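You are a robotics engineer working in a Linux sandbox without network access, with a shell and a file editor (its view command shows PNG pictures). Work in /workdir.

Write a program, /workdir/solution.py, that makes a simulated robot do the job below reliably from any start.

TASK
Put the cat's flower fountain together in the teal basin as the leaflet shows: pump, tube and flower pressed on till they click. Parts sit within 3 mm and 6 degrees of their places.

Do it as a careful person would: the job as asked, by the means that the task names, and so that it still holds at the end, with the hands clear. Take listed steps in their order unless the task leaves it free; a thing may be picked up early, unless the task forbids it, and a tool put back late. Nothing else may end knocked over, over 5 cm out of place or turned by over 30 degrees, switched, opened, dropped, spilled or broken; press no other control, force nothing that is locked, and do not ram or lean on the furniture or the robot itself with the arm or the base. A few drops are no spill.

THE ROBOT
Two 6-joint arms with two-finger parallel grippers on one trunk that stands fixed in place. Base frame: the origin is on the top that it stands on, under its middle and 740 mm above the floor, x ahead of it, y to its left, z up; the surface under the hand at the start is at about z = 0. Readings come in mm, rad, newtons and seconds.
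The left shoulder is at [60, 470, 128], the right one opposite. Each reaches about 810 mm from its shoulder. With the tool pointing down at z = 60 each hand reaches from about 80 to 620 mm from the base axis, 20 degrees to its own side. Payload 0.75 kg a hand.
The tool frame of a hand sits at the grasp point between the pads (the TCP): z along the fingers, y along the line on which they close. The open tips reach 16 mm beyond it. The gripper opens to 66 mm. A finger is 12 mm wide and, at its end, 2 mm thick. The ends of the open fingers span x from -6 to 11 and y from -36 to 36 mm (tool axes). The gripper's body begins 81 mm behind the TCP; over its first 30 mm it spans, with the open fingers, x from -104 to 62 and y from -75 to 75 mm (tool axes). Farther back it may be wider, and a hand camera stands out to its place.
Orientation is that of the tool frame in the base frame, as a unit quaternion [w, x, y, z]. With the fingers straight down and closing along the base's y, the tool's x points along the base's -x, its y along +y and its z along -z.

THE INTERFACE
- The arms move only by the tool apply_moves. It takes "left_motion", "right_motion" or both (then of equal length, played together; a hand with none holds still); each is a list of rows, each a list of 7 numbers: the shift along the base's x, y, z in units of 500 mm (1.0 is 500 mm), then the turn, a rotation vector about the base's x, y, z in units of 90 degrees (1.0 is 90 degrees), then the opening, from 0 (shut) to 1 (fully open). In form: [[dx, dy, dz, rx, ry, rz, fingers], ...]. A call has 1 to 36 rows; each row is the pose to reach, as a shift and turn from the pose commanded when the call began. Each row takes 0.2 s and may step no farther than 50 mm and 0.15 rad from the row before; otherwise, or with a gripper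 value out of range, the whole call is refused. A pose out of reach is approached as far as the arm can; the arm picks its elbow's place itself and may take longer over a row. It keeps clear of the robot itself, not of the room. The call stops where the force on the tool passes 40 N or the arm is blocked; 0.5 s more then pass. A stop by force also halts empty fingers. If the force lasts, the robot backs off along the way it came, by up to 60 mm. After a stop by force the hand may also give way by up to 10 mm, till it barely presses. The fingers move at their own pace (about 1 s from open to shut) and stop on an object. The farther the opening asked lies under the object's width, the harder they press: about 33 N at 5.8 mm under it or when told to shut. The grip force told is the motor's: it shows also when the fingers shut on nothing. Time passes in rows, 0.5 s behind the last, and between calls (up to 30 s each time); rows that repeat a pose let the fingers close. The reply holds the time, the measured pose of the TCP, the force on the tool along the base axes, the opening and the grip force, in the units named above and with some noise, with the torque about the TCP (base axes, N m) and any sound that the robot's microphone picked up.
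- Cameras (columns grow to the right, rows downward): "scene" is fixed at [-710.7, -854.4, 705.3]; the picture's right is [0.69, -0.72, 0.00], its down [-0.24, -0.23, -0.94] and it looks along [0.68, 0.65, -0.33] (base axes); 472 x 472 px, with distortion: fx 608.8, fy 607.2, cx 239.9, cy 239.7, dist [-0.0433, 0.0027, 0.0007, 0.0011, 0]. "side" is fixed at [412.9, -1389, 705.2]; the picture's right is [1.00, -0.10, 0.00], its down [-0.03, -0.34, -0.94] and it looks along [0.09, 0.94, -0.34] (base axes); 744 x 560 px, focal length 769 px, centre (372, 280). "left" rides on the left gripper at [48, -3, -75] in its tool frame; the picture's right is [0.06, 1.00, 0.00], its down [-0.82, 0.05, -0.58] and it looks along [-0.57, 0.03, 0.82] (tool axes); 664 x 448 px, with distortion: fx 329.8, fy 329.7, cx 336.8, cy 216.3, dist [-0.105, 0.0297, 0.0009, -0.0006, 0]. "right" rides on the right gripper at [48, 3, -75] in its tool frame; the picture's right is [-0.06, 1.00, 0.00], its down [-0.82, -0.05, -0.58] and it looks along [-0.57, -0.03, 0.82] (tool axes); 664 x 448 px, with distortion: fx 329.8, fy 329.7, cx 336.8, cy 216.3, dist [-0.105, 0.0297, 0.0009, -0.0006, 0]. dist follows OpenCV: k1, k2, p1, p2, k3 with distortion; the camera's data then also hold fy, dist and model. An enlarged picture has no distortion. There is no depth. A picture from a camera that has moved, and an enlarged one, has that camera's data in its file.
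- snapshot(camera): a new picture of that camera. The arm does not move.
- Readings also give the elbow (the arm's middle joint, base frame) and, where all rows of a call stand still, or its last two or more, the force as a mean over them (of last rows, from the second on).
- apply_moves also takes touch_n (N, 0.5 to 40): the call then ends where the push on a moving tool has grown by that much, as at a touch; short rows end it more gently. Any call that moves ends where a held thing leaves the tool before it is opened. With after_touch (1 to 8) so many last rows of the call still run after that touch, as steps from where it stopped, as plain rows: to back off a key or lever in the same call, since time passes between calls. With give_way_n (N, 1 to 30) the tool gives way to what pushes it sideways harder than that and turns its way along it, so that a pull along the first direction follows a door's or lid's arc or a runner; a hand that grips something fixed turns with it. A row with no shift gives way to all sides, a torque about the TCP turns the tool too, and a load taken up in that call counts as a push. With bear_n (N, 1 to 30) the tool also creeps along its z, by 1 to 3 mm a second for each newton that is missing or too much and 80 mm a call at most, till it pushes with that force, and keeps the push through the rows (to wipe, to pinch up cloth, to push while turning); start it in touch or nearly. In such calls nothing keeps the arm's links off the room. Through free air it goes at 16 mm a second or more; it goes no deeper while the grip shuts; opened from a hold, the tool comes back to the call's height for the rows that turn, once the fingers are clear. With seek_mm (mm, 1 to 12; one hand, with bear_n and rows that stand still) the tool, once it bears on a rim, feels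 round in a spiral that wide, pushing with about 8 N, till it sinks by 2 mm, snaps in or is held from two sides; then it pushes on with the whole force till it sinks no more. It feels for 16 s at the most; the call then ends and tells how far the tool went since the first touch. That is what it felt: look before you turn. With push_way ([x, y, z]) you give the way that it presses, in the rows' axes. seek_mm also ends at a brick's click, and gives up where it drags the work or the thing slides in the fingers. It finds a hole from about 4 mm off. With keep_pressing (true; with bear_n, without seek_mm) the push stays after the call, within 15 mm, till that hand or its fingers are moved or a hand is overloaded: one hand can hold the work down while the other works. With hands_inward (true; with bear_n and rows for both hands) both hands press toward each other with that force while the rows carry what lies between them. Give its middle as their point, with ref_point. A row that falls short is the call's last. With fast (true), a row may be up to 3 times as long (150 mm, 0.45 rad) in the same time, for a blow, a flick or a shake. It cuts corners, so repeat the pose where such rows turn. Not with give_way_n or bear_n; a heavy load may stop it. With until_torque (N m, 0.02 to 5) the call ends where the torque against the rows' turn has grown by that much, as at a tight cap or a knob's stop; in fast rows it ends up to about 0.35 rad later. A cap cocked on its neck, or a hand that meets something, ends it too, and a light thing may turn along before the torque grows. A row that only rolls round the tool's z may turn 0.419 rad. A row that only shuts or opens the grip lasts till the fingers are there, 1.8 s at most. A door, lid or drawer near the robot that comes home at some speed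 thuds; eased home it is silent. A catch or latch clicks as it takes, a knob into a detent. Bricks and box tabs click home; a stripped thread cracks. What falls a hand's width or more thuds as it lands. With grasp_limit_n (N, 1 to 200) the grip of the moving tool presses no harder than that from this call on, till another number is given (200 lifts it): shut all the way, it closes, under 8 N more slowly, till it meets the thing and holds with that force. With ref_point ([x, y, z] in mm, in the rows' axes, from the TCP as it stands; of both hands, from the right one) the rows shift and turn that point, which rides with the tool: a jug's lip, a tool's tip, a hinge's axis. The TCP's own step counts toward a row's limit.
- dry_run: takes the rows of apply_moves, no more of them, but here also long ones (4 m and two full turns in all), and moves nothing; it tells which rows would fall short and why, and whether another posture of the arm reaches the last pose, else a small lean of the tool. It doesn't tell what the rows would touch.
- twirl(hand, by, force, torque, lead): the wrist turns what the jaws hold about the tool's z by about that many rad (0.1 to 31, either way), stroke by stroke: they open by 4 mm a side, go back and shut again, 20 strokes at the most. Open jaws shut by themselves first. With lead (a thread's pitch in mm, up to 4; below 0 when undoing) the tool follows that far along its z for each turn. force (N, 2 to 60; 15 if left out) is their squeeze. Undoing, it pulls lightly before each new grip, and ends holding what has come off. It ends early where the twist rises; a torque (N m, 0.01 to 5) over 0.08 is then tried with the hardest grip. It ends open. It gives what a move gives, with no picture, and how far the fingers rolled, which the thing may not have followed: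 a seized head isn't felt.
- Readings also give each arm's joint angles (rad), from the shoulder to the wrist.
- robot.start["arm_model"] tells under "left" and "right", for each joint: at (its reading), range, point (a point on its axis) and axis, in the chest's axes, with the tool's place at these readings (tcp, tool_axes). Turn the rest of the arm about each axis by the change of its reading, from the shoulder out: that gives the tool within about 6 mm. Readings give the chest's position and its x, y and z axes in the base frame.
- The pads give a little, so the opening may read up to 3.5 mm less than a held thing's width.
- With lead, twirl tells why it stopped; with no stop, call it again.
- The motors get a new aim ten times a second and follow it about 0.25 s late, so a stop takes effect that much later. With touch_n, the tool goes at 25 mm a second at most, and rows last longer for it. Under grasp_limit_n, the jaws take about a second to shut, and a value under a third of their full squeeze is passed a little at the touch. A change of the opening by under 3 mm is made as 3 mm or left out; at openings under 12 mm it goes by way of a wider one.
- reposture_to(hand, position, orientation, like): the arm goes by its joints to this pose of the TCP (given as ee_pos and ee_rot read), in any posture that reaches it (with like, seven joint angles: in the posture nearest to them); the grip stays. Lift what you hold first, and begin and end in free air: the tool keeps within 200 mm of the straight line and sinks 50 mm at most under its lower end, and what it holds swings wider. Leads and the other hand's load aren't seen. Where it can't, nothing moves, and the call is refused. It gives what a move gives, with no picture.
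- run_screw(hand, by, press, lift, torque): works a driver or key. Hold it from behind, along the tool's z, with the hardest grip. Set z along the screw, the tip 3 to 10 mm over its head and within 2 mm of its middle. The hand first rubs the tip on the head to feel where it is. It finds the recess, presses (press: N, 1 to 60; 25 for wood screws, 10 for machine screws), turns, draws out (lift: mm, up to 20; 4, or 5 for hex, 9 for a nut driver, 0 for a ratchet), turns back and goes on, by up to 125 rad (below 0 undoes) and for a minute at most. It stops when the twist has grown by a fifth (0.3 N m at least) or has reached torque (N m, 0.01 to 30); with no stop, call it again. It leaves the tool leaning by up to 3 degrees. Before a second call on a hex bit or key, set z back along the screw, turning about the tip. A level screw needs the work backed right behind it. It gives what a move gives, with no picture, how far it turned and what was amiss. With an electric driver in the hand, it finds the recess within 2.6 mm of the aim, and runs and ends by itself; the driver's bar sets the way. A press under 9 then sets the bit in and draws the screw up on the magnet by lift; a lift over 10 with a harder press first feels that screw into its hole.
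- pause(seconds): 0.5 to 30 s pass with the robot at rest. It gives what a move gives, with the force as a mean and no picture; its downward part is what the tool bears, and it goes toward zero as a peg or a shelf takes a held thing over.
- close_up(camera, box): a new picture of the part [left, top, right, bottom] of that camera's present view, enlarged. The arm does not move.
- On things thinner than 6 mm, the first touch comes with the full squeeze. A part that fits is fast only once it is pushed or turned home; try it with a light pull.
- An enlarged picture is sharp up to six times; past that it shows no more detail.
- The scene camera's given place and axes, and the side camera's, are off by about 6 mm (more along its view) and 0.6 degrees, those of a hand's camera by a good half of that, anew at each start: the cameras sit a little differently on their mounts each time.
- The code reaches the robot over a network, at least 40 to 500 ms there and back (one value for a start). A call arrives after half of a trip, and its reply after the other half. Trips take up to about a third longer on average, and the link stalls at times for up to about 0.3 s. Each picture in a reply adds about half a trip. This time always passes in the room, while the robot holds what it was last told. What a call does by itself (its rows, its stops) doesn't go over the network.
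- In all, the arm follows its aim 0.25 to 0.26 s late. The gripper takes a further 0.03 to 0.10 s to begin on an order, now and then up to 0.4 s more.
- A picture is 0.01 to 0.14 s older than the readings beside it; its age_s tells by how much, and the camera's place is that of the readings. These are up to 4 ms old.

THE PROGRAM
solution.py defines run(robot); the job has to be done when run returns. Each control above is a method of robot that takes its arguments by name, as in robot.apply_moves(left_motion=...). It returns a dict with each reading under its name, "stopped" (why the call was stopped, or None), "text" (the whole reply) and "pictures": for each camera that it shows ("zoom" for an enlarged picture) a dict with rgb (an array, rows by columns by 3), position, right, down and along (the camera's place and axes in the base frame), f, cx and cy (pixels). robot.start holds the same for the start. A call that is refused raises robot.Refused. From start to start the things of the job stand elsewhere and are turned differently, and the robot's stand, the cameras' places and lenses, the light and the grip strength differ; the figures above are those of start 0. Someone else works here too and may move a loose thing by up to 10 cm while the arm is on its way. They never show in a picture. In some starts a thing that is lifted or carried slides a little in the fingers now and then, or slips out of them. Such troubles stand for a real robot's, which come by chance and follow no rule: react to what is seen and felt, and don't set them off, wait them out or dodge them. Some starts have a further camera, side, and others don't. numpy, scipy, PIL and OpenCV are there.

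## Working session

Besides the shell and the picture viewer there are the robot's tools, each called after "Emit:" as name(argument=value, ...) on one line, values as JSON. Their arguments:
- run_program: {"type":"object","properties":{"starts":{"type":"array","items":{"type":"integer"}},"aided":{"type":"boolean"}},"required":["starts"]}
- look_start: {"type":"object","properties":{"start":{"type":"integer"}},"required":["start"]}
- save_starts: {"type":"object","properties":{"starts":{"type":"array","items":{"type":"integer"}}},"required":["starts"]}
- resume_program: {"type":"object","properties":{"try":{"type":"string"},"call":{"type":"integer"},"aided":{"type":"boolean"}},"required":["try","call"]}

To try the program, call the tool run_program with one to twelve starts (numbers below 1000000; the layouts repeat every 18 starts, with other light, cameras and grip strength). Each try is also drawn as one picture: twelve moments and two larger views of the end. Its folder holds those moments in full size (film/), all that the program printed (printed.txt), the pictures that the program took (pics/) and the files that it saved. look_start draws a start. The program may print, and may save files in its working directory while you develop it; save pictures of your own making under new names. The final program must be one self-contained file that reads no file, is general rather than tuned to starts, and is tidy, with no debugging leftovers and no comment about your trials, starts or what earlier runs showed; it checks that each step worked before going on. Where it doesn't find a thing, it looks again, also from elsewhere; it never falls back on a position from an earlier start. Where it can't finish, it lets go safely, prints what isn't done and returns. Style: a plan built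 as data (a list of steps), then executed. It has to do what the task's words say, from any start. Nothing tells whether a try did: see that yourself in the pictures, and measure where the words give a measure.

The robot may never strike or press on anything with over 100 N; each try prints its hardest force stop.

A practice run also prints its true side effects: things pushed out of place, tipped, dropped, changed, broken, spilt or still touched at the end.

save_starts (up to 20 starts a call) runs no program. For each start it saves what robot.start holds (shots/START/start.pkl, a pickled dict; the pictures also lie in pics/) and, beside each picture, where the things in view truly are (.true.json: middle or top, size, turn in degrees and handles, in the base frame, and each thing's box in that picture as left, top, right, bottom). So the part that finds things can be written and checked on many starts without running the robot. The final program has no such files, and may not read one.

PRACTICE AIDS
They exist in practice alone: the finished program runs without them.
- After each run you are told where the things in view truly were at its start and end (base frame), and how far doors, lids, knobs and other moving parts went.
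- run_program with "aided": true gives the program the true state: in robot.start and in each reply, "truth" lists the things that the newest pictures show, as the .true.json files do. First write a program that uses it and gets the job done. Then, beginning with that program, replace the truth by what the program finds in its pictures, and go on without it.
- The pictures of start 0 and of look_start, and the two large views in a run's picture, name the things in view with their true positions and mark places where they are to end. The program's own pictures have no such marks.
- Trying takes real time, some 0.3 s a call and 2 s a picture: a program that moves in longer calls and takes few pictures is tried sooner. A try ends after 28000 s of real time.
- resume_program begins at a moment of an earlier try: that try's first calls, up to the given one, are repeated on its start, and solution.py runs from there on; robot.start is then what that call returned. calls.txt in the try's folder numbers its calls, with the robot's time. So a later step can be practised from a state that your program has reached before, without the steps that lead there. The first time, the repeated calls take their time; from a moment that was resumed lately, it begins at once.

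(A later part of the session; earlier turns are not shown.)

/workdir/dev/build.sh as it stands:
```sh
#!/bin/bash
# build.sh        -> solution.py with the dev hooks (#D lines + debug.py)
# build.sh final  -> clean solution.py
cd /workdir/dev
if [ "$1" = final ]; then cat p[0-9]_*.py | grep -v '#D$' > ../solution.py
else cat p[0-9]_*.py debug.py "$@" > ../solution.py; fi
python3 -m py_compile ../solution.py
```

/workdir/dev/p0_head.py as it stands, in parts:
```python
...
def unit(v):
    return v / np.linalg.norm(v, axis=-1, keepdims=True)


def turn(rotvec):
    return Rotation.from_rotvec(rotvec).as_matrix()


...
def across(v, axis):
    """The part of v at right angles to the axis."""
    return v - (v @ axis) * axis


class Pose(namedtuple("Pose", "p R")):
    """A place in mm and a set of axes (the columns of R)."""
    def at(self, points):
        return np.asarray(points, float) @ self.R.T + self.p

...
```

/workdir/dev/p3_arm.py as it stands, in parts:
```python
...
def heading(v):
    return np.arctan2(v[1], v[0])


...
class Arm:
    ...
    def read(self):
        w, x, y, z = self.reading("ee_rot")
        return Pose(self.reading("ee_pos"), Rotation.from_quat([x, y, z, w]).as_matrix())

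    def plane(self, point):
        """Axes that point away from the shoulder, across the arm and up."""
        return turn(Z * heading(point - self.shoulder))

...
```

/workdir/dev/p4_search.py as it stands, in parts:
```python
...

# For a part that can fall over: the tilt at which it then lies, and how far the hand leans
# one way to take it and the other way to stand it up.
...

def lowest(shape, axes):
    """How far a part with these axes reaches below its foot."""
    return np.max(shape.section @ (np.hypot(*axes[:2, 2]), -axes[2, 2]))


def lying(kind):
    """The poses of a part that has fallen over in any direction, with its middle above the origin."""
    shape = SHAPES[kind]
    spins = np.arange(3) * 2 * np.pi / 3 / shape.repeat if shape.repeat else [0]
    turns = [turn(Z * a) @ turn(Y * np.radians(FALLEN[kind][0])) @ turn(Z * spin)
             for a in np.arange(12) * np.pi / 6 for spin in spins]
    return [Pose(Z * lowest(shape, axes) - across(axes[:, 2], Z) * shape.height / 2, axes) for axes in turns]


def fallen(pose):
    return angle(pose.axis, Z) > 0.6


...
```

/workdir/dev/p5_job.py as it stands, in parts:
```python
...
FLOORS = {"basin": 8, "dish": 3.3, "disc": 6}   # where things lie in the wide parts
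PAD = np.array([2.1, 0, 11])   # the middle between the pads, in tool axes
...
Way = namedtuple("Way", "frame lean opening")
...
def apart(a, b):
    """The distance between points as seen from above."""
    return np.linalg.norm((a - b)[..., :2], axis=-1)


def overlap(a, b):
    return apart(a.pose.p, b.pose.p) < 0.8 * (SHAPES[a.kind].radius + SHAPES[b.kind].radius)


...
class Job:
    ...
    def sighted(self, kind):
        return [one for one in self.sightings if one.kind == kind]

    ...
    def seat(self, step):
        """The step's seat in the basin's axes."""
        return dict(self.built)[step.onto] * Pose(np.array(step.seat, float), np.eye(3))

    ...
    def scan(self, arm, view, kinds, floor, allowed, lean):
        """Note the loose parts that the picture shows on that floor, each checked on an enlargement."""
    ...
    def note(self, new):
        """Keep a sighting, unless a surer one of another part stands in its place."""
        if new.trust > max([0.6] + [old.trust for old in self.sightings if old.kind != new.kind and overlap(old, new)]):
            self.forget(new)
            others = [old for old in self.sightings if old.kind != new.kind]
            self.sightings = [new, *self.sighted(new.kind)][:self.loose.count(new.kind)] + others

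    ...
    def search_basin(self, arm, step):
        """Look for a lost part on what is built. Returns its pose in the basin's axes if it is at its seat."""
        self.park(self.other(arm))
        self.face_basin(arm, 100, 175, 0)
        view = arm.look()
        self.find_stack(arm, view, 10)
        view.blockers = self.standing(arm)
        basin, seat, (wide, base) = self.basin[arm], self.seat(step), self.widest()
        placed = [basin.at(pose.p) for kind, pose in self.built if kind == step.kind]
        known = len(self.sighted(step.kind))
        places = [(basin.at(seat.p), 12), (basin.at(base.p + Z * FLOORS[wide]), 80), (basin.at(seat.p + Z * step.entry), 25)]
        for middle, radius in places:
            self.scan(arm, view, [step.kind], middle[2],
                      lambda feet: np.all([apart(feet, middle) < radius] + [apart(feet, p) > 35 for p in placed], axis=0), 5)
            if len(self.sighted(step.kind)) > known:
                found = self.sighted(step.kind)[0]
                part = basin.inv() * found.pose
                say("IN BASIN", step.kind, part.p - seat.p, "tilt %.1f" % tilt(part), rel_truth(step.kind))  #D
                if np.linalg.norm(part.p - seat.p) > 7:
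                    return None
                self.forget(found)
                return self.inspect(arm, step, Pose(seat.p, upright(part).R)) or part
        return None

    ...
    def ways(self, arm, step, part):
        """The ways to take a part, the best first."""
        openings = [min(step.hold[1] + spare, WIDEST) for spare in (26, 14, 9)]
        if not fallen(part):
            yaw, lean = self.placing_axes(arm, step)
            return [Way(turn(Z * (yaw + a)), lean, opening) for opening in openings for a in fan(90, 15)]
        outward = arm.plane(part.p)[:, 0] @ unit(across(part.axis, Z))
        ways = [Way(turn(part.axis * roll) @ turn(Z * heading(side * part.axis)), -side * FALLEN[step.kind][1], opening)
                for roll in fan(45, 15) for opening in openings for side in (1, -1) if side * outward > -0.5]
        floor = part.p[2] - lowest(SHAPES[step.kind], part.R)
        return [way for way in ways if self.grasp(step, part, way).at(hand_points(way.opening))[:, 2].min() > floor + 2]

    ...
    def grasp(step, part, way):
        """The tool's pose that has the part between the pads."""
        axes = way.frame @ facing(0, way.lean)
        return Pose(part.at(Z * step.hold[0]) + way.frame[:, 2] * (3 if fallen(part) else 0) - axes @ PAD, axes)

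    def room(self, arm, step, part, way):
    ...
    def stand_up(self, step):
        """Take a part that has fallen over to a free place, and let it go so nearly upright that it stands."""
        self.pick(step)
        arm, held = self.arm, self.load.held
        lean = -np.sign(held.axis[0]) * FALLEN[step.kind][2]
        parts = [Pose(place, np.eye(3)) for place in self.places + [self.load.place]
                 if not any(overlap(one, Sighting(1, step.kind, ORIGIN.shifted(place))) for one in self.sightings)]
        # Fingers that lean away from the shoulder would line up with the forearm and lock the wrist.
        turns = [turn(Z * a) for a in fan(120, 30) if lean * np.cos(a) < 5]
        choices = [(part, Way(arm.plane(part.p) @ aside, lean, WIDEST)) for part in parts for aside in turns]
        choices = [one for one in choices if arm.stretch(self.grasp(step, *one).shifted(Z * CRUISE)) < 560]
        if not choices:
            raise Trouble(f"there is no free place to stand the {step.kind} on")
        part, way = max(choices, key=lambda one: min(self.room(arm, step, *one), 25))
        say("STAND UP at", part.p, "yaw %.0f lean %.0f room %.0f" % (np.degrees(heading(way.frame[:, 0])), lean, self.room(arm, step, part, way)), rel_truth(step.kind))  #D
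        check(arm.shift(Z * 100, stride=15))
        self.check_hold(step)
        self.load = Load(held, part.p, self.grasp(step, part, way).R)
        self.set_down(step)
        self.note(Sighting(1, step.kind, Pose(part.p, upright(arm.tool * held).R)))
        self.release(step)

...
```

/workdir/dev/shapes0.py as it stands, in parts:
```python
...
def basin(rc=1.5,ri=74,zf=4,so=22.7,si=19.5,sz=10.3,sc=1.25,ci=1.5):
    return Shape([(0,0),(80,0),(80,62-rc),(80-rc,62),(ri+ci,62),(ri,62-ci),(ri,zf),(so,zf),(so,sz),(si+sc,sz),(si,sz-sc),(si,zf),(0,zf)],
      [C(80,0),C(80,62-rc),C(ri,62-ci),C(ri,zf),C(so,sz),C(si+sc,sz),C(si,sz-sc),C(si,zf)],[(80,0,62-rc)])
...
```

```bash
cd /workdir/dev; python3 - <<'EOF'
import re
p4=open('p4_search.py').read()
old=p4[p4.index("# For a part that can fall over"):p4.index("def lowest(")]
new='''# For a part that can fall over. tilt: at which it then lies; take, stand: how far the hand leans one
# way to take it and the other way to stand it up; rise: how far above its axis the pads take it.
Fall = namedtuple("Fall", "tilt take stand rise")
FALLEN = {
    "pump": Fall(90, 25, 40, 0),
    "collar": Fall(90, 15, 35, -3),
    "tube": Fall(90, 35, 55, 3),
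    "pod": Fall(90, 15, 35, 0),
    "flower": Fall(48, 10, 30, 3),
}


'''
p4=p4.replace("\n\n"+old,"\n"+new).replace("FALLEN[kind][0]","FALLEN[kind].tilt")
open('p4_search.py','w').write(p4)
p5=open('p5_job.py').read()
p5=p5.replace("FALLEN[step.kind][1]","FALLEN[step.kind].take").replace("FALLEN[step.kind][2]","FALLEN[step.kind].stand")
p5=p5.replace('''        return Pose(part.at(Z * step.hold[0]) + way.frame[:, 2] * (3 if fallen(part) else 0) - axes @ PAD, axes)
''','''        rise = FALLEN[step.kind].rise if fallen(part) else 0
        return Pose(part.at(Z * step.hold[0]) + way.frame[:, 2] * rise - axes @ PAD, axes)
''')
p5=p5.replace('''        if new.trust > max([0.6] + [old.trust for old in self.sightings if old.kind != new.kind and overlap(old, new)]):
''','''        rivals = [old.trust for old in self.sightings if old.kind != new.kind and overlap(old, new)]
        if new.trust > max([0.65 if fallen(new.pose) else 0.6] + rivals):
''')
open('p5_job.py','w').write(p5)
EOF
grep -n "FALLEN" p4_search.py p5_job.py; sed -n 40,60p p4_search.py; awk 'length>120 && !/#D$/ {print FILENAME": "FNR": "length}' p?_*.py
```

```text
p4_search.py:45:FALLEN = {
p4_search.py:63:    turns = [turn(Z * a) @ turn(Y * np.radians(FALLEN[kind].tilt)) @ turn(Z * spin)
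p5_job.py:299:        ways = [Way(turn(part.axis * roll) @ turn(Z * heading(side * part.axis)), -side * FALLEN[step.kind].take, opening)
p5_job.py:308:        rise = FALLEN[step.kind].rise if fallen(part) else 0
p5_job.py:578:            self.lost |= {step.kind} & set(FALLEN)
p5_job.py:599:        lean = -np.sign(held.axis[0]) * FALLEN[step.kind].stand
}

# For a part that can fall over. tilt: at which it then lies; take, stand: how far the hand leans one
# way to take it and the other way to stand it up; rise: how far above its axis the pads take it.
Fall = namedtuple("Fall", "tilt take stand rise")
FALLEN = {
    "pump": Fall(90, 25, 40, 0),
    "collar": Fall(90, 15, 35, -3),
    "tube": Fall(90, 35, 55, 3),
    "pod": Fall(90, 15, 35, 0),
    "flower": Fall(48, 10, 30, 3),
}


def lowest(shape, axes):
    """How far a part with these axes reaches below its foot."""
    return np.max(shape.section @ (np.hypot(*axes[:2, 2]), -axes[2, 2]))


def lying(kind):
    """The poses of a part that has fallen over in any direction, with its middle above the origin."""
p5_job.py: 266: 125
p5_job.py: 269: 125
p5_job.py: 299: 122
```

```bash
cd /workdir/dev; python3 - <<'EOF'
p5=open('p5_job.py').read()
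old=p5[p5.index("        placed = [basin.at(pose.p) for kind"):p5.index("            if len(self.sighted(step.kind)) > known:")]
new='''        placed = [basin.at(pose.p) for kind, pose in self.built if kind == step.kind]
        known = len(self.sighted(step.kind))
        for place, radius in ((seat.p, 12), (base.p + Z * FLOORS[wide], 80), (seat.p + Z * step.entry, 25)):
            middle = basin.at(place)

            def allowed(feet):
                return np.all([apart(feet, middle) < radius] + [apart(feet, p) > 35 for p in placed], axis=0)

            self.scan(arm, view, [step.kind], middle[2], allowed, 5)
'''
p5=p5.replace(old,new)
old=p5[p5.index("        outward = arm.plane(part.p)[:, 0]"):p5.index("        floor = part.p[2] - lowest(")]
new='''        outward, lean = arm.plane(part.p)[:, 0] @ unit(across(part.axis, Z)), FALLEN[step.kind].take
        ways = [Way(turn(part.axis * roll) @ turn(Z * heading(side * part.axis)), -side * lean, opening)
                for roll in fan(45, 15) for opening in openings for side in (1, -1) if side * outward > -0.5]
'''
p5=p5.replace(old,new)
open('p5_job.py','w').write(p5)
EOF
awk 'length>120 && !/#D$/ {print FILENAME": "FNR": "length}' p?_*.py; ./build.sh; grep -n "^MISCHIEF\|^DEV_SHORT" debug.py; df -h /workdir | tail -1; du -sh ../runs
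```

```text
61:DEV_SHORT = False
62:MISCHIEF = {}   # layout's basin (x, y) -> {kind: action}
/dev/vda        252G   13G   69G  16% /
11G	../runs
```

Emit:
run_program(starts=[139,140,141,142,143,144,145,146,147,148,149,150])

```text
start 139: the program ran to its end; ended at 639 s after 363 calls; force stops 0; side effects: none; picture: runs/036_start139/film.png
truly, at the start (base frame, mm): fountain basin middle [260.0, 9.0, 39.0], turned -89.0 degrees; foam collar middle [264.0, 154.0, 19.0], turned -89.0 degrees; filter dish middle [354.0, 283.0, 18.0], turned -89.0 degrees; charcoal pod middle [189.0, -115.0, 15.0], turned -89.0 degrees; charcoal pod middle [268.0, -133.0, 15.0], turned -89.0 degrees; drinking disc middle [367.0, -261.0, 21.0], turned -89.0 degrees; fountain pump middle [184.0, 129.0, 30.0], turned -89.0 degrees; riser tube middle [193.0, 202.0, 42.0], turned -89.0 degrees; flower spout middle [203.0, -205.0, 24.0], turned -89.0 degrees; flower fountain board middle [302.0, 10.0, 12.0], turned -89.0 degrees; filter housing middle [418.0, 342.0, -110.0], turned -90.0 degrees; resin cartridge middle [422.0, -205.0, -142.0], turned -90.0 degrees; filter base middle [366.0, 70.0, -141.0], turned -90.0 degrees; flower fountain leaflet middle [654.0, 366.0, 133.0], turned -90.0 degrees; water purifier board middle [310.0, 70.0, -168.0], turned -90.0 degrees; green t-shirt middle [361.0, -502.0, 32.0], its own corners (two of the hem, then the upper outer ends) [[365.0, -581.0, 1.0], [357.0, -509.0, 1.0], [459.0, -453.0, 1.0], [284.0, -557.0, 1.0]], the middle of its top edge [383.0, -418.0, 5.0], 20% lying open
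truly, at the end (base frame, mm): fountain basin middle [260.0, 9.0, 39.0], turned -89.0 degrees; foam collar middle [260.0, 8.0, 34.0], turned -85.0 degrees; filter dish middle [259.0, 9.0, 64.0], turned -88.0 degrees; charcoal pod middle [260.0, -34.0, 64.0], turned -89.0 degrees; charcoal pod middle [257.0, 52.0, 64.0], turned -53.0 degrees; drinking disc middle [259.0, 9.0, 86.0], turned -88.0 degrees; riser tube middle [260.0, 9.0, 80.0], turned -85.0 degrees; flower spout middle [260.0, 9.0, 119.0], turned -85.0 degrees; green t-shirt middle [361.0, -502.0, 32.0], its own corners (two of the hem, then the upper outer ends) [[365.0, -581.0, 1.0], [357.0, -509.0, 1.0], [459.0, -453.0, 1.0], [284.0, -557.0, 1.0]], the middle of its top edge [383.0, -418.0, 5.0], 20% lying open; filter housing middle [418.0, 342.0, -110.0], turned -90.0 degrees; flower fountain leaflet middle [654.0, 366.0, 133.0], turned -90.0 degrees; resin cartridge middle [422.0, -205.0, -142.0], turned -90.0 degrees; flower fountain board middle [302.0, 10.0, 12.0], turned -89.0 degrees
truly, parts that move: brown carton back bottom flap turns from 90 (shut) to 0 (open) degrees: 0 at the start, 0 to 0 on the way, 0 at the end; brown carton left bottom flap turns from 90 (shut) to 0 (open) degrees: 0 at the start, 0 to 0 on the way, 0 at the end
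At the pump: stopped in row 7 (left hand): the held thing left the tool; the commanded pose is now the measured one
At the pod: the pod is no longer where it was
At the pod: the pod is no longer where it was
The fountain is put together.

start 140: the program ran to its end; ended at 539 s after 293 calls; force stops 0; side effects: none; picture: runs/036_start140/film.png
truly, at the start (base frame, mm): fountain basin middle [248.0, 10.0, 39.0], turned -90.0 degrees; foam collar middle [255.0, 155.0, 19.0], turned -90.0 degrees; filter dish middle [348.0, 282.0, 18.0], turned -90.0 degrees; charcoal pod middle [175.0, -112.0, 15.0], turned -90.0 degrees; charcoal pod middle [253.0, -132.0, 15.0], turned -90.0 degrees; drinking disc middle [349.0, -262.0, 21.0], turned -90.0 degrees; fountain pump middle [174.0, 132.0, 30.0], turned -90.0 degrees; riser tube middle [185.0, 205.0, 42.0], turned -90.0 degrees; flower spout middle [186.0, -202.0, 24.0], turned -90.0 degrees; flower fountain board middle [290.0, 10.0, 12.0], turned -90.0 degrees; flower fountain leaflet middle [644.0, 367.0, 133.0], turned -88.0 degrees
truly, at the end (base frame, mm): fountain basin middle [248.0, 9.0, 39.0], turned -90.0 degrees; foam collar middle [248.0, 10.0, 34.0], turned -91.0 degrees; filter dish middle [248.0, 8.0, 64.0], turned -88.0 degrees; charcoal pod middle [246.0, 52.0, 64.0], turned -90.0 degrees; charcoal pod middle [249.0, -34.0, 64.0], turned -92.0 degrees; drinking disc middle [247.0, 9.0, 86.0], turned -90.0 degrees; fountain pump middle [248.0, 9.0, 38.0], turned -147.0 degrees; riser tube middle [248.0, 9.0, 80.0], turned -88.0 degrees; flower spout middle [248.0, 9.0, 119.0], turned -91.0 degrees; green t-shirt middle [361.0, -502.0, 32.0], its own corners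 (two of the hem, then the upper outer ends) [[365.0, -581.0, 1.0], [357.0, -509.0, 1.0], [459.0, -453.0, 1.0], [284.0, -557.0, 1.0]], the middle of its top edge [383.0, -418.0, 5.0], 20% lying open; flower fountain leaflet middle [644.0, 367.0, 133.0], turned -88.0 degrees; flower fountain board middle [290.0, 10.0, 12.0], turned -90.0 degrees
At the pump: the pump is no longer where it was
The fountain is put together.

start 141: the program ran to its end; ended at 416 s after 286 calls; force stops 0; side effects: none; picture: runs/036_start141/film.png
truly, at the start (base frame, mm): fountain basin middle [260.0, 14.0, 39.0], turned -91.0 degrees; foam collar middle [270.0, 158.0, 19.0], turned -91.0 degrees; filter dish middle [365.0, 284.0, 18.0], turned -91.0 degrees; charcoal pod middle [184.0, -107.0, 15.0], turned -91.0 degrees; charcoal pod middle [262.0, -128.0, 15.0], turned -91.0 degrees; drinking disc middle [356.0, -260.0, 21.0], turned -91.0 degrees; fountain pump middle [189.0, 137.0, 30.0], turned -91.0 degrees; riser tube middle [201.0, 210.0, 42.0], turned -91.0 degrees; flower spout middle [194.0, -197.0, 24.0], turned -91.0 degrees; flower fountain board middle [302.0, 13.0, 12.0], turned -91.0 degrees; water purifier board middle [310.0, 70.0, -168.0], turned -90.0 degrees; flower fountain leaflet middle [662.0, 356.0, 133.0], turned -92.0 degrees
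truly, at the end (base frame, mm): fountain basin middle [260.0, 14.0, 39.0], turned -91.0 degrees; foam collar middle [260.0, 13.0, 34.0], turned -92.0 degrees; filter dish middle [261.0, 13.0, 64.0], turned -93.0 degrees; charcoal pod middle [263.0, 57.0, 64.0], turned -92.0 degrees; charcoal pod middle [258.0, -31.0, 64.0], turned -93.0 degrees; drinking disc middle [260.0, 13.0, 86.0], turned -92.0 degrees; fountain pump middle [260.0, 14.0, 38.0], turned -91.0 degrees; riser tube middle [260.0, 14.0, 80.0], turned -88.0 degrees; flower spout middle [260.0, 13.0, 119.0], turned -91.0 degrees; green t-shirt middle [361.0, -502.0, 32.0], its own corners (two of the hem, then the upper outer ends) [[365.0, -581.0, 1.0], [357.0, -509.0, 1.0], [459.0, -453.0, 1.0], [284.0, -557.0, 1.0]], the middle of its top edge [383.0, -418.0, 5.0], 20% lying open; flower fountain leaflet middle [662.0, 356.0, 133.0], turned -92.0 degrees; flower fountain board middle [302.0, 13.0, 12.0], turned -91.0 degrees
The fountain is put together.

start 142: the program ran to its end; ended at 784 s after 514 calls; force stops 2, the hardest at 45 N; side effects: none; picture: runs/036_start142/film.png
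truly, at the start (base frame, mm): fountain basin middle [212.0, 41.0, 39.0], turned -97.0 degrees; foam collar middle [237.0, 184.0, 19.0], turned -97.0 degrees; filter dish middle [345.0, 299.0, 18.0], turned -97.0 degrees; charcoal pod middle [123.0, -71.0, 15.0], turned -97.0 degrees; charcoal pod middle [198.0, -100.0, 15.0], turned -97.0 degrees; drinking disc middle [277.0, -241.0, 21.0], turned -97.0 degrees; fountain pump middle [153.0, 172.0, 30.0], turned -97.0 degrees; riser tube middle [173.0, 243.0, 42.0], turned -97.0 degrees; flower spout middle [123.0, -161.0, 24.0], turned -97.0 degrees; flower fountain board middle [254.0, 36.0, 12.0], turned -97.0 degrees; flower fountain leaflet middle [602.0, 409.0, 133.0], turned -94.0 degrees; resin cartridge middle [372.0, -155.0, -142.0], turned -90.0 degrees
truly, at the end (base frame, mm): fountain basin middle [216.0, 26.0, 39.0], turned -97.0 degrees; foam collar middle [216.0, 26.0, 34.0], turned -97.0 degrees; filter dish middle [297.0, 268.0, 18.0], turned -100.0 degrees; charcoal pod middle [124.0, -71.0, 15.0], turned -97.0 degrees; charcoal pod middle [199.0, -101.0, 15.0], turned -97.0 degrees; drinking disc middle [278.0, -241.0, 21.0], turned -97.0 degrees; fountain pump middle [216.0, 26.0, 38.0], turned -87.0 degrees; riser tube middle [216.0, 26.0, 80.0], turned -99.0 degrees; flower spout middle [123.0, -162.0, 24.0], turned -97.0 degrees; green t-shirt middle [311.0, -452.0, 32.0], its own corners (two of the hem, then the upper outer ends) [[315.0, -531.0, 1.0], [307.0, -459.0, 1.0], [409.0, -403.0, 1.0], [234.0, -507.0, 1.0]], the middle of its top edge [333.0, -368.0, 5.0], 20% lying open; flower fountain leaflet middle [602.0, 409.0, 133.0], turned -94.0 degrees; flower fountain board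 middle [254.0, 36.0, 12.0], turned -97.0 degrees; resin cartridge middle [372.0, -155.0, -142.0], turned -90.0 degrees
where it was
At the collar: stopped in row 3 (left hand): the held thing left the tool; the commanded pose is now the measured one
At the collar: stopped in row 3 (left hand): the held thing left the tool; the commanded pose is now the measured one
At the collar: stopped in row 4 (left hand): the held thing left the tool; the commanded pose is now the measured one
At the collar: stopped in row 4 (left hand): the held thing left the tool; the commanded pose is now the measured one
At the collar: stopped in row 5 (left hand): the held thing left the tool; the commanded pose is now the measured one
At the collar: stopped in row 5 (left hand): the held thing left the tool; the commanded pose is now the measured one
At the dish: stopped in row 5 (left hand): the force on the tool changed by as much as was asked; the commanded pose now lies on the row's line, as far along as the tool got
At the dish: stopped in row 5 (left hand): the force on the tool changed by as much as was asked; the commanded pose now lies on the row's line, as far along as the tool got
At the dish: stopped in row 5 (left hand): the force on the tool changed by as much as was asked; the commanded pose now lies on the row's line, as far along as the tool got
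At the dish: stopped in row 5 (left hand): the force on the tool changed by as much as was asked; the commanded pose now lies on the row's line, as far along as the tool got
At the dish: stopped in row 5 (left hand): the force on the tool changed by as much as was asked; the commanded pose now lies on the row's line, as far along as the tool got
At the dish: stopped in row 5 (left hand): the force on the tool changed by as much as was asked; the commanded pose now lies on the row's line, as far along as the tool got
At the dish: stopped in row 5 (left hand): the force on the tool changed by as much as was asked; the commanded pose now lies on the row's line, as far along as the tool got
At the dish: stopped in row 5 (left hand): the force on the tool changed by as much as was asked; the commanded pose now lies on the row's line, as far along as the tool got
At the dish: stopped in row 5 (left hand): the force on the tool changed by as much as was asked; the commanded pose now lies on the row's line, as far along as the tool got
At the dish: stopped in row 5 (left hand): the force on the tool changed by as much as was asked; the commanded pose now lies on the row's line, as far along as the tool got
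Not done: dish, pod, pod, disc, flower

start 143: the program ran to its end; ended at 580 s after 310 calls; force stops 0; side effects: none; picture: runs/036_start143/film.png
truly, at the start (base frame, mm): fountain basin middle [231.0, 47.0, 39.0], turned -94.0 degrees; foam collar middle [249.0, 191.0, 19.0], turned -94.0 degrees; filter dish middle [351.0, 311.0, 18.0], turned -94.0 degrees; charcoal pod middle [148.0, -69.0, 15.0], turned -94.0 degrees; charcoal pod middle [224.0, -95.0, 15.0], turned -94.0 degrees; drinking disc middle [310.0, -232.0, 21.0], turned -94.0 degrees; fountain pump middle [166.0, 175.0, 30.0], turned -94.0 degrees; riser tube middle [183.0, 247.0, 42.0], turned -94.0 degrees; flower spout middle [152.0, -159.0, 24.0], turned -94.0 degrees; flower fountain board middle [273.0, 44.0, 12.0], turned -94.0 degrees; flower fountain leaflet middle [583.0, 418.0, 133.0], turned -92.0 degrees; green t-shirt middle [311.0, -452.0, 32.0], its own corners (two of the hem, then the upper outer ends) [[315.0, -531.0, 1.0], [307.0, -459.0, 1.0], [409.0, -403.0, 1.0], [234.0, -507.0, 1.0]], the middle of its top edge [333.0, -368.0, 5.0], 20% lying open
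truly, at the end (base frame, mm): fountain basin middle [230.0, 47.0, 39.0], turned -94.0 degrees; foam collar middle [230.0, 48.0, 34.0], turned -81.0 degrees; filter dish middle [230.0, 46.0, 64.0], turned -97.0 degrees; charcoal pod middle [225.0, 4.0, 64.0], turned -99.0 degrees; charcoal pod middle [235.0, 90.0, 64.0], turned -98.0 degrees; drinking disc middle [229.0, 47.0, 86.0], turned -93.0 degrees; fountain pump middle [230.0, 47.0, 38.0], turned -94.0 degrees; riser tube middle [230.0, 47.0, 80.0], turned -89.0 degrees; flower spout middle [230.0, 47.0, 119.0], turned -98.0 degrees; green t-shirt middle [311.0, -452.0, 32.0], its own corners (two of the hem, then the upper outer ends) [[315.0, -531.0, 1.0], [307.0, -459.0, 1.0], [409.0, -403.0, 1.0], [234.0, -507.0, 1.0]], the middle of its top edge [333.0, -368.0, 5.0], 20% lying open; flower fountain leaflet middle [583.0, 418.0, 133.0], turned -92.0 degrees; flower fountain board middle [273.0, 44.0, 12.0], turned -94.0 degrees
At the collar: the collar is no longer where it was
At the collar: the collar is no longer where it was
The fountain is put together.

start 144: the program ran to its end; ended at 598 s after 337 calls; force stops 0; side effects: none; picture: runs/036_start144/film.png
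truly, at the start (base frame, mm): fountain basin middle [254.0, -19.0, 39.0], turned -94.0 degrees; foam collar middle [272.0, 125.0, 19.0], turned -94.0 degrees; filter dish middle [374.0, 245.0, 18.0], turned -94.0 degrees; charcoal pod middle [171.0, -135.0, 15.0], turned -94.0 degrees; charcoal pod middle [248.0, -161.0, 15.0], turned -94.0 degrees; drinking disc middle [334.0, -298.0, 21.0], turned -94.0 degrees; fountain pump middle [189.0, 108.0, 30.0], turned -94.0 degrees; riser tube middle [206.0, 180.0, 42.0], turned -94.0 degrees; flower spout middle [176.0, -226.0, 24.0], turned -94.0 degrees; flower fountain board middle [296.0, -22.0, 12.0], turned -94.0 degrees; filter base middle [366.0, 70.0, -141.0], turned -90.0 degrees; green t-shirt middle [361.0, -502.0, 32.0], its own corners (two of the hem, then the upper outer ends) [[365.0, -581.0, 1.0], [357.0, -509.0, 1.0], [459.0, -453.0, 1.0], [284.0, -557.0, 1.0]], the middle of its top edge [383.0, -418.0, 5.0], 20% lying open; water purifier board middle [310.0, 70.0, -168.0], turned -90.0 degrees; flower fountain leaflet middle [658.0, 369.0, 133.0], turned -90.0 degrees; resin cartridge middle [422.0, -205.0, -142.0], turned -90.0 degrees
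truly, at the end (base frame, mm): fountain basin middle [254.0, -19.0, 39.0], turned -94.0 degrees; foam collar middle [254.0, -19.0, 34.0], turned -79.0 degrees; filter dish middle [254.0, -20.0, 64.0], turned -96.0 degrees; charcoal pod middle [248.0, -63.0, 64.0], turned -98.0 degrees; charcoal pod middle [259.0, 23.0, 64.0], turned -98.0 degrees; drinking disc middle [254.0, -19.0, 86.0], turned -95.0 degrees; fountain pump middle [254.0, -19.0, 38.0], turned -96.0 degrees; riser tube middle [254.0, -19.0, 80.0], turned -91.0 degrees; flower spout middle [254.0, -19.0, 119.0], turned -94.0 degrees; green t-shirt middle [361.0, -502.0, 32.0], its own corners (two of the hem, then the upper outer ends) [[365.0, -581.0, 1.0], [357.0, -509.0, 1.0], [459.0, -453.0, 1.0], [284.0, -557.0, 1.0]], the middle of its top edge [383.0, -418.0, 5.0], 20% lying open; flower fountain leaflet middle [658.0, 369.0, 133.0], turned -90.0 degrees; flower fountain board middle [296.0, -22.0, 12.0], turned -94.0 degrees; resin cartridge middle [422.0, -205.0, -142.0], turned -90.0 degrees
truly, parts that move: brown carton back bottom flap turns from 90 (shut) to 0 (open) degrees: 0 at the start, 0 to 0 on the way, 0 at the end; brown carton front bottom flap turns from 90 (shut) to 0 (open) degrees: 0 at the start, 0 to 0 on the way, 0 at the end; brown carton left bottom flap turns from 90 (shut) to 0 (open) degrees: 0 at the start, 0 to 0 on the way, 0 at the end
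The fountain is put together.

start 145: the program ran to its end; ended at 438 s after 286 calls; force stops 0; side effects: none; picture: runs/036_start145/film.png
truly, at the start (base frame, mm): fountain basin middle [217.0, 13.0, 39.0], turned -88.0 degrees; foam collar middle [220.0, 158.0, 19.0], turned -88.0 degrees; filter dish middle [310.0, 288.0, 18.0], turned -88.0 degrees; charcoal pod middle [147.0, -111.0, 15.0], turned -88.0 degrees; charcoal pod middle [225.0, -129.0, 15.0], turned -88.0 degrees; drinking disc middle [325.0, -256.0, 21.0], turned -88.0 degrees; fountain pump middle [140.0, 133.0, 30.0], turned -88.0 degrees; riser tube middle [149.0, 206.0, 42.0], turned -88.0 degrees; flower spout middle [160.0, -201.0, 24.0], turned -88.0 degrees; flower fountain board middle [259.0, 14.0, 12.0], turned -88.0 degrees; flower fountain leaflet middle [558.0, 402.0, 133.0], turned -89.0 degrees; filter housing middle [368.0, 392.0, -110.0], turned -90.0 degrees; filter base middle [316.0, 120.0, -141.0], turned -90.0 degrees; water purifier board middle [260.0, 120.0, -168.0], turned -90.0 degrees; resin cartridge middle [372.0, -155.0, -142.0], turned -90.0 degrees; green t-shirt middle [311.0, -452.0, 32.0], its own corners (two of the hem, then the upper outer ends) [[315.0, -531.0, 1.0], [307.0, -459.0, 1.0], [409.0, -403.0, 1.0], [234.0, -507.0, 1.0]], the middle of its top edge [333.0, -368.0, 5.0], 20% lying open
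truly, at the end (base frame, mm): fountain basin middle [217.0, 13.0, 39.0], turned -88.0 degrees; foam collar middle [217.0, 14.0, 34.0], turned -89.0 degrees; filter dish middle [218.0, 13.0, 64.0], turned -91.0 degrees; charcoal pod middle [217.0, -31.0, 64.0], turned -93.0 degrees; charcoal pod middle [218.0, 57.0, 64.0], turned -89.0 degrees; drinking disc middle [217.0, 14.0, 86.0], turned -91.0 degrees; fountain pump middle [217.0, 13.0, 38.0], turned -104.0 degrees; riser tube middle [217.0, 13.0, 80.0], turned -89.0 degrees; flower spout middle [217.0, 13.0, 119.0], turned -88.0 degrees; green t-shirt middle [311.0, -452.0, 32.0], its own corners (two of the hem, then the upper outer ends) [[315.0, -531.0, 1.0], [307.0, -459.0, 1.0], [409.0, -403.0, 1.0], [234.0, -507.0, 1.0]], the middle of its top edge [333.0, -368.0, 5.0], 20% lying open; flower fountain leaflet middle [558.0, 402.0, 133.0], turned -89.0 degrees; filter housing middle [368.0, 392.0, -110.0], turned -90.0 degrees; flower fountain board middle [259.0, 14.0, 12.0], turned -88.0 degrees; resin cartridge middle [372.0, -155.0, -142.0], turned -90.0 degrees
truly, parts that move: brown carton back bottom flap turns from 90 (shut) to 0 (open) degrees: 0 at the start, 0 to 0 on the way, 0 at the end; brown carton left bottom flap turns from 90 (shut) to 0 (open) degrees: 0 at the start, 0 to 0 on the way, 0 at the end
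At the pod: the pod is no longer where it was
At the pod: the pod is no longer where it was
The fountain is put together.

start 146: the program ran to its end; ended at 535 s after 365 calls; force stops 0; side effects: none; picture: runs/036_start146/film.png
truly, at the start (base frame, mm): fountain basin middle [236.0, 54.0, 39.0], turned -95.0 degrees; foam collar middle [257.0, 198.0, 19.0], turned -95.0 degrees; filter dish middle [361.0, 316.0, 18.0], turned -95.0 degrees; charcoal pod middle [152.0, -60.0, 15.0], turned -95.0 degrees; charcoal pod middle [227.0, -88.0, 15.0], turned -95.0 degrees; drinking disc middle [311.0, -226.0, 21.0], turned -95.0 degrees; fountain pump middle [174.0, 182.0, 30.0], turned -95.0 degrees; riser tube middle [192.0, 254.0, 42.0], turned -95.0 degrees; flower spout middle [154.0, -151.0, 24.0], turned -95.0 degrees; flower fountain board middle [278.0, 50.0, 12.0], turned -95.0 degrees; flower fountain leaflet middle [589.0, 416.0, 133.0], turned -93.0 degrees; resin cartridge middle [372.0, -155.0, -142.0], turned -90.0 degrees; filter base middle [316.0, 120.0, -141.0], turned -90.0 degrees; green t-shirt middle [311.0, -452.0, 32.0], its own corners (two of the hem, then the upper outer ends) [[315.0, -531.0, 1.0], [307.0, -459.0, 1.0], [409.0, -403.0, 1.0], [234.0, -507.0, 1.0]], the middle of its top edge [333.0, -368.0, 5.0], 20% lying open; water purifier board middle [260.0, 120.0, -168.0], turned -90.0 degrees
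truly, at the end (base frame, mm): fountain basin middle [236.0, 54.0, 39.0], turned -95.0 degrees; foam collar middle [236.0, 55.0, 34.0], turned -81.0 degrees; filter dish middle [236.0, 53.0, 64.0], turned -103.0 degrees; charcoal pod middle [245.0, 96.0, 64.0], turned -101.0 degrees; charcoal pod middle [227.0, 11.0, 64.0], turned -106.0 degrees; drinking disc middle [236.0, 53.0, 86.0], turned -95.0 degrees; fountain pump middle [236.0, 54.0, 38.0], turned -96.0 degrees; riser tube middle [236.0, 54.0, 80.0], turned -91.0 degrees; flower spout middle [236.0, 54.0, 119.0], turned -95.0 degrees; green t-shirt middle [311.0, -452.0, 32.0], its own corners (two of the hem, then the upper outer ends) [[315.0, -531.0, 1.0], [307.0, -459.0, 1.0], [409.0, -403.0, 1.0], [234.0, -507.0, 1.0]], the middle of its top edge [333.0, -368.0, 5.0], 20% lying open; flower fountain leaflet middle [589.0, 416.0, 133.0], turned -93.0 degrees; flower fountain board middle [278.0, 50.0, 12.0], turned -95.0 degrees; resin cartridge middle [372.0, -155.0, -142.0], turned -90.0 degrees
truly, parts that move: brown carton back bottom flap turns from 90 (shut) to 0 (open) degrees: 0 at the start, 0 to 0 on the way, 0 at the end; brown carton front bottom flap turns from 90 (shut) to 0 (open) degrees: 0 at the start, 0 to 0 on the way, 0 at the end; brown carton left bottom flap turns from 90 (shut) to 0 (open) degrees: 0 at the start, 0 to 0 on the way, 0 at the end
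At the collar: the part is not seen where it should be
At the pod: the pod is no longer where it was
At the pod: the pod is no longer where it was
The fountain is put together.

start 147: the program ran to its end; ended at 568 s after 304 calls; force stops 0; side effects: none; picture: runs/036_start147/film.png
truly, at the start (base frame, mm): fountain basin middle [274.0, -33.0, 39.0], turned -89.0 degrees; foam collar middle [279.0, 112.0, 19.0], turned -89.0 degrees; filter dish middle [370.0, 241.0, 18.0], turned -89.0 degrees; charcoal pod middle [202.0, -156.0, 15.0], turned -89.0 degrees; charcoal pod middle [280.0, -175.0, 15.0], turned -89.0 degrees; drinking disc middle [379.0, -303.0, 21.0], turned -89.0 degrees; fountain pump middle [198.0, 88.0, 30.0], turned -89.0 degrees; riser tube middle [208.0, 161.0, 42.0], turned -89.0 degrees; flower spout middle [215.0, -246.0, 24.0], turned -89.0 degrees; flower fountain board middle [316.0, -32.0, 12.0], turned -89.0 degrees; filter base middle [366.0, 70.0, -141.0], turned -90.0 degrees; water purifier board middle [310.0, 70.0, -168.0], turned -90.0 degrees; green t-shirt middle [361.0, -502.0, 32.0], its own corners (two of the hem, then the upper outer ends) [[365.0, -581.0, 1.0], [357.0, -509.0, 1.0], [459.0, -453.0, 1.0], [284.0, -557.0, 1.0]], the middle of its top edge [383.0, -418.0, 5.0], 20% lying open; resin cartridge middle [422.0, -205.0, -142.0], turned -90.0 degrees; flower fountain leaflet middle [662.0, 367.0, 133.0], turned -91.0 degrees
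truly, at the end (base frame, mm): fountain basin middle [274.0, -33.0, 39.0], turned -89.0 degrees; foam collar middle [274.0, -33.0, 34.0], turned -89.0 degrees; filter dish middle [275.0, -32.0, 64.0], turned -89.0 degrees; charcoal pod middle [274.0, -75.0, 64.0], turned -89.0 degrees; charcoal pod middle [274.0, 12.0, 64.0], turned -90.0 degrees; drinking disc middle [274.0, -32.0, 86.0], turned -93.0 degrees; fountain pump middle [274.0, -33.0, 38.0], turned -104.0 degrees; riser tube middle [274.0, -33.0, 80.0], turned -85.0 degrees; flower spout middle [274.0, -33.0, 119.0], turned -89.0 degrees; green t-shirt middle [361.0, -502.0, 32.0], its own corners (two of the hem, then the upper outer ends) [[365.0, -581.0, 1.0], [357.0, -509.0, 1.0], [459.0, -453.0, 1.0], [284.0, -557.0, 1.0]], the middle of its top edge [383.0, -418.0, 5.0], 20% lying open; flower fountain leaflet middle [662.0, 367.0, 133.0], turned -91.0 degrees; flower fountain board middle [316.0, -32.0, 12.0], turned -89.0 degrees; resin cartridge middle [422.0, -205.0, -142.0], turned -90.0 degrees
truly, parts that move: brown carton back bottom flap turns from 90 (shut) to 0 (open) degrees: 0 at the start, 0 to 0 on the way, 0 at the end; brown carton front bottom flap turns from 90 (shut) to 0 (open) degrees: 0 at the start, 0 to 0 on the way, 0 at the end; brown carton left bottom flap turns from 90 (shut) to 0 (open) degrees: 0 at the start, 0 to 0 on the way, 0 at the end
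At the pump: the pump is no longer where it was
The fountain is put together.

start 148: the program ran to its end; ended at 404 s after 279 calls; force stops 0; side effects: none; picture: runs/036_start148/film.png
truly, at the start (base frame, mm): fountain basin middle [269.0, 17.0, 39.0], turned -96.0 degrees; foam collar middle [292.0, 161.0, 19.0], turned -96.0 degrees; filter dish middle [398.0, 277.0, 18.0], turned -96.0 degrees; charcoal pod middle [182.0, -96.0, 15.0], turned -96.0 degrees; charcoal pod middle [258.0, -124.0, 15.0], turned -96.0 degrees; drinking disc middle [339.0, -264.0, 21.0], turned -96.0 degrees; fountain pump middle [209.0, 147.0, 30.0], turned -96.0 degrees; riser tube middle [228.0, 218.0, 42.0], turned -96.0 degrees; flower spout middle [183.0, -187.0, 24.0], turned -96.0 degrees; flower fountain board middle [311.0, 13.0, 12.0], turned -96.0 degrees; resin cartridge middle [422.0, -205.0, -142.0], turned -90.0 degrees; filter base middle [366.0, 70.0, -141.0], turned -90.0 degrees; flower fountain leaflet middle [651.0, 365.0, 133.0], turned -87.0 degrees; water purifier board middle [310.0, 70.0, -168.0], turned -90.0 degrees
truly, at the end (base frame, mm): fountain basin middle [269.0, 17.0, 39.0], turned -96.0 degrees; foam collar middle [269.0, 18.0, 34.0], turned -79.0 degrees; filter dish middle [270.0, 16.0, 64.0], turned -96.0 degrees; charcoal pod middle [264.0, -26.0, 64.0], turned -96.0 degrees; charcoal pod middle [275.0, 60.0, 64.0], turned -96.0 degrees; drinking disc middle [269.0, 17.0, 86.0], turned -97.0 degrees; fountain pump middle [269.0, 17.0, 38.0], turned -97.0 degrees; riser tube middle [269.0, 17.0, 80.0], turned -95.0 degrees; flower spout middle [269.0, 17.0, 119.0], turned -102.0 degrees; green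 t-shirt middle [361.0, -502.0, 32.0], its own corners (two of the hem, then the upper outer ends) [[365.0, -581.0, 1.0], [357.0, -509.0, 1.0], [459.0, -453.0, 1.0], [284.0, -557.0, 1.0]], the middle of its top edge [383.0, -418.0, 5.0], 20% lying open; flower fountain leaflet middle [651.0, 365.0, 133.0], turned -87.0 degrees; resin cartridge middle [422.0, -205.0, -142.0], turned -90.0 degrees; flower fountain board middle [311.0, 13.0, 12.0], turned -96.0 degrees
truly, parts that move: brown carton back bottom flap turns from 90 (shut) to 0 (open) degrees: 0 at the start, 0 to 0 on the way, 0 at the end; brown carton front bottom flap turns from 90 (shut) to 0 (open) degrees: 0 at the start, 0 to 0 on the way, 0 at the end; brown carton left bottom flap turns from 90 (shut) to 0 (open) degrees: 0 at the start, 0 to 0 on the way, 0 at the end
The fountain is put together.

start 149: the program ran to its end; ended at 416 s after 294 calls; force stops 0; side effects: none; picture: runs/036_start149/film.png
truly, at the start (base frame, mm): fountain basin middle [271.0, 17.0, 39.0], turned -97.0 degrees; foam collar middle [294.0, 160.0, 19.0], turned -97.0 degrees; filter dish middle [401.0, 276.0, 18.0], turned -97.0 degrees; charcoal pod middle [183.0, -96.0, 15.0], turned -97.0 degrees; charcoal pod middle [259.0, -125.0, 15.0], turned -97.0 degrees; drinking disc middle [339.0, -265.0, 21.0], turned -97.0 degrees; fountain pump middle [211.0, 147.0, 30.0], turned -97.0 degrees; riser tube middle [230.0, 218.0, 42.0], turned -97.0 degrees; flower spout middle [184.0, -186.0, 24.0], turned -97.0 degrees; flower fountain board middle [312.0, 12.0, 12.0], turned -97.0 degrees; flower fountain leaflet middle [635.0, 360.0, 133.0], turned -86.0 degrees; filter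 housing middle [418.0, 342.0, -110.0], turned -90.0 degrees; resin cartridge middle [422.0, -205.0, -142.0], turned -90.0 degrees; filter base middle [366.0, 70.0, -141.0], turned -90.0 degrees; water purifier board middle [310.0, 70.0, -168.0], turned -90.0 degrees
truly, at the end (base frame, mm): fountain basin middle [271.0, 17.0, 39.0], turned -97.0 degrees; foam collar middle [271.0, 17.0, 34.0], turned -79.0 degrees; filter dish middle [270.0, 16.0, 64.0], turned -95.0 degrees; charcoal pod middle [266.0, -27.0, 64.0], turned -97.0 degrees; charcoal pod middle [274.0, 59.0, 64.0], turned -96.0 degrees; drinking disc middle [270.0, 16.0, 86.0], turned -97.0 degrees; fountain pump middle [271.0, 17.0, 38.0], turned -96.0 degrees; riser tube middle [271.0, 17.0, 80.0], turned -95.0 degrees; flower spout middle [271.0, 17.0, 119.0], turned -96.0 degrees; green t-shirt middle [361.0, -502.0, 32.0], its own corners (two of the hem, then the upper outer ends) [[365.0, -581.0, 1.0], [357.0, -509.0, 1.0], [459.0, -453.0, 1.0], [284.0, -557.0, 1.0]], the middle of its top edge [383.0, -418.0, 5.0], 20% lying open; flower fountain leaflet middle [635.0, 360.0, 133.0], turned -86.0 degrees; filter housing middle [418.0, 342.0, -110.0], turned -90.0 degrees; resin cartridge middle [422.0, -205.0, -142.0], turned -90.0 degrees; flower fountain board middle [312.0, 12.0, 12.0], turned -97.0 degrees
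truly, parts that move: brown carton back bottom flap turns from 90 (shut) to 0 (open) degrees: 0 at the start, 0 to 0 on the way, 0 at the end; brown carton left bottom flap turns from 90 (shut) to 0 (open) degrees: 0 at the start, 0 to 0 on the way, 0 at the end; brown carton front bottom flap turns from 90 (shut) to 0 (open) degrees: 0 at the start, 0 to 0 on the way, 0 at the end
At the collar: stopped in row 1 (left hand): the held thing left the tool; the commanded pose is now the measured one
The fountain is put together.

start 150: the program ran to its end; ended at 438 s after 271 calls; force stops 0; side effects: none; picture: runs/036_start150/film.png
truly, at the start (base frame, mm): fountain basin middle [226.0, 13.0, 39.0], turned -91.0 degrees; foam collar middle [235.0, 158.0, 19.0], turned -91.0 degrees; filter dish middle [329.0, 284.0, 18.0], turned -91.0 degrees; charcoal pod middle [151.0, -108.0, 15.0], turned -91.0 degrees; charcoal pod middle [229.0, -129.0, 15.0], turned -91.0 degrees; drinking disc middle [323.0, -260.0, 21.0], turned -91.0 degrees; fountain pump middle [153.0, 136.0, 30.0], turned -91.0 degrees; riser tube middle [165.0, 209.0, 42.0], turned -91.0 degrees; flower spout middle [161.0, -198.0, 24.0], turned -91.0 degrees; flower fountain board middle [268.0, 13.0, 12.0], turned -91.0 degrees; resin cartridge middle [372.0, -155.0, -142.0], turned -90.0 degrees; flower fountain leaflet middle [578.0, 410.0, 133.0], turned -88.0 degrees; filter base middle [316.0, 120.0, -141.0], turned -90.0 degrees; filter housing middle [368.0, 392.0, -110.0], turned -90.0 degrees; green t-shirt middle [311.0, -452.0, 32.0], its own corners (two of the hem, then the upper outer ends) [[315.0, -531.0, 1.0], [307.0, -459.0, 1.0], [409.0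, -403.0, 1.0], [234.0, -507.0, 1.0]], the middle of its top edge [333.0, -368.0, 5.0], 20% lying open; water purifier board middle [260.0, 120.0, -168.0], turned -90.0 degrees
truly, at the end (base frame, mm): fountain basin middle [226.0, 13.0, 39.0], turned -91.0 degrees; foam collar middle [226.0, 13.0, 34.0], turned -94.0 degrees; filter dish middle [225.0, 14.0, 64.0], turned -91.0 degrees; charcoal pod middle [226.0, 56.0, 64.0], turned -90.0 degrees; charcoal pod middle [224.0, -30.0, 64.0], turned -91.0 degrees; drinking disc middle [225.0, 14.0, 86.0], turned -92.0 degrees; fountain pump middle [226.0, 13.0, 38.0], turned -93.0 degrees; riser tube middle [226.0, 13.0, 80.0], turned -86.0 degrees; flower spout middle [226.0, 13.0, 119.0], turned -89.0 degrees; green t-shirt middle [311.0, -452.0, 32.0], its own corners (two of the hem, then the upper outer ends) [[315.0, -531.0, 1.0], [307.0, -459.0, 1.0], [409.0, -403.0, 1.0], [234.0, -507.0, 1.0]], the middle of its top edge [333.0, -368.0, 5.0], 20% lying open; flower fountain leaflet middle [578.0, 410.0, 133.0], turned -88.0 degrees; filter housing middle [368.0, 392.0, -110.0], turned -90.0 degrees; flower fountain board middle [268.0, 13.0, 12.0], turned -91.0 degrees; resin cartridge middle [372.0, -155.0, -142.0], turned -90.0 degrees
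truly, parts that move: brown carton back bottom flap turns from 90 (shut) to 0 (open) degrees: 0 at the start, 0 to 0 on the way, 0 at the end; brown carton left bottom flap turns from 90 (shut) to 0 (open) degrees: 0 at the start, 0 to 0 on the way, 0 at the end
The fountain is put together.
```

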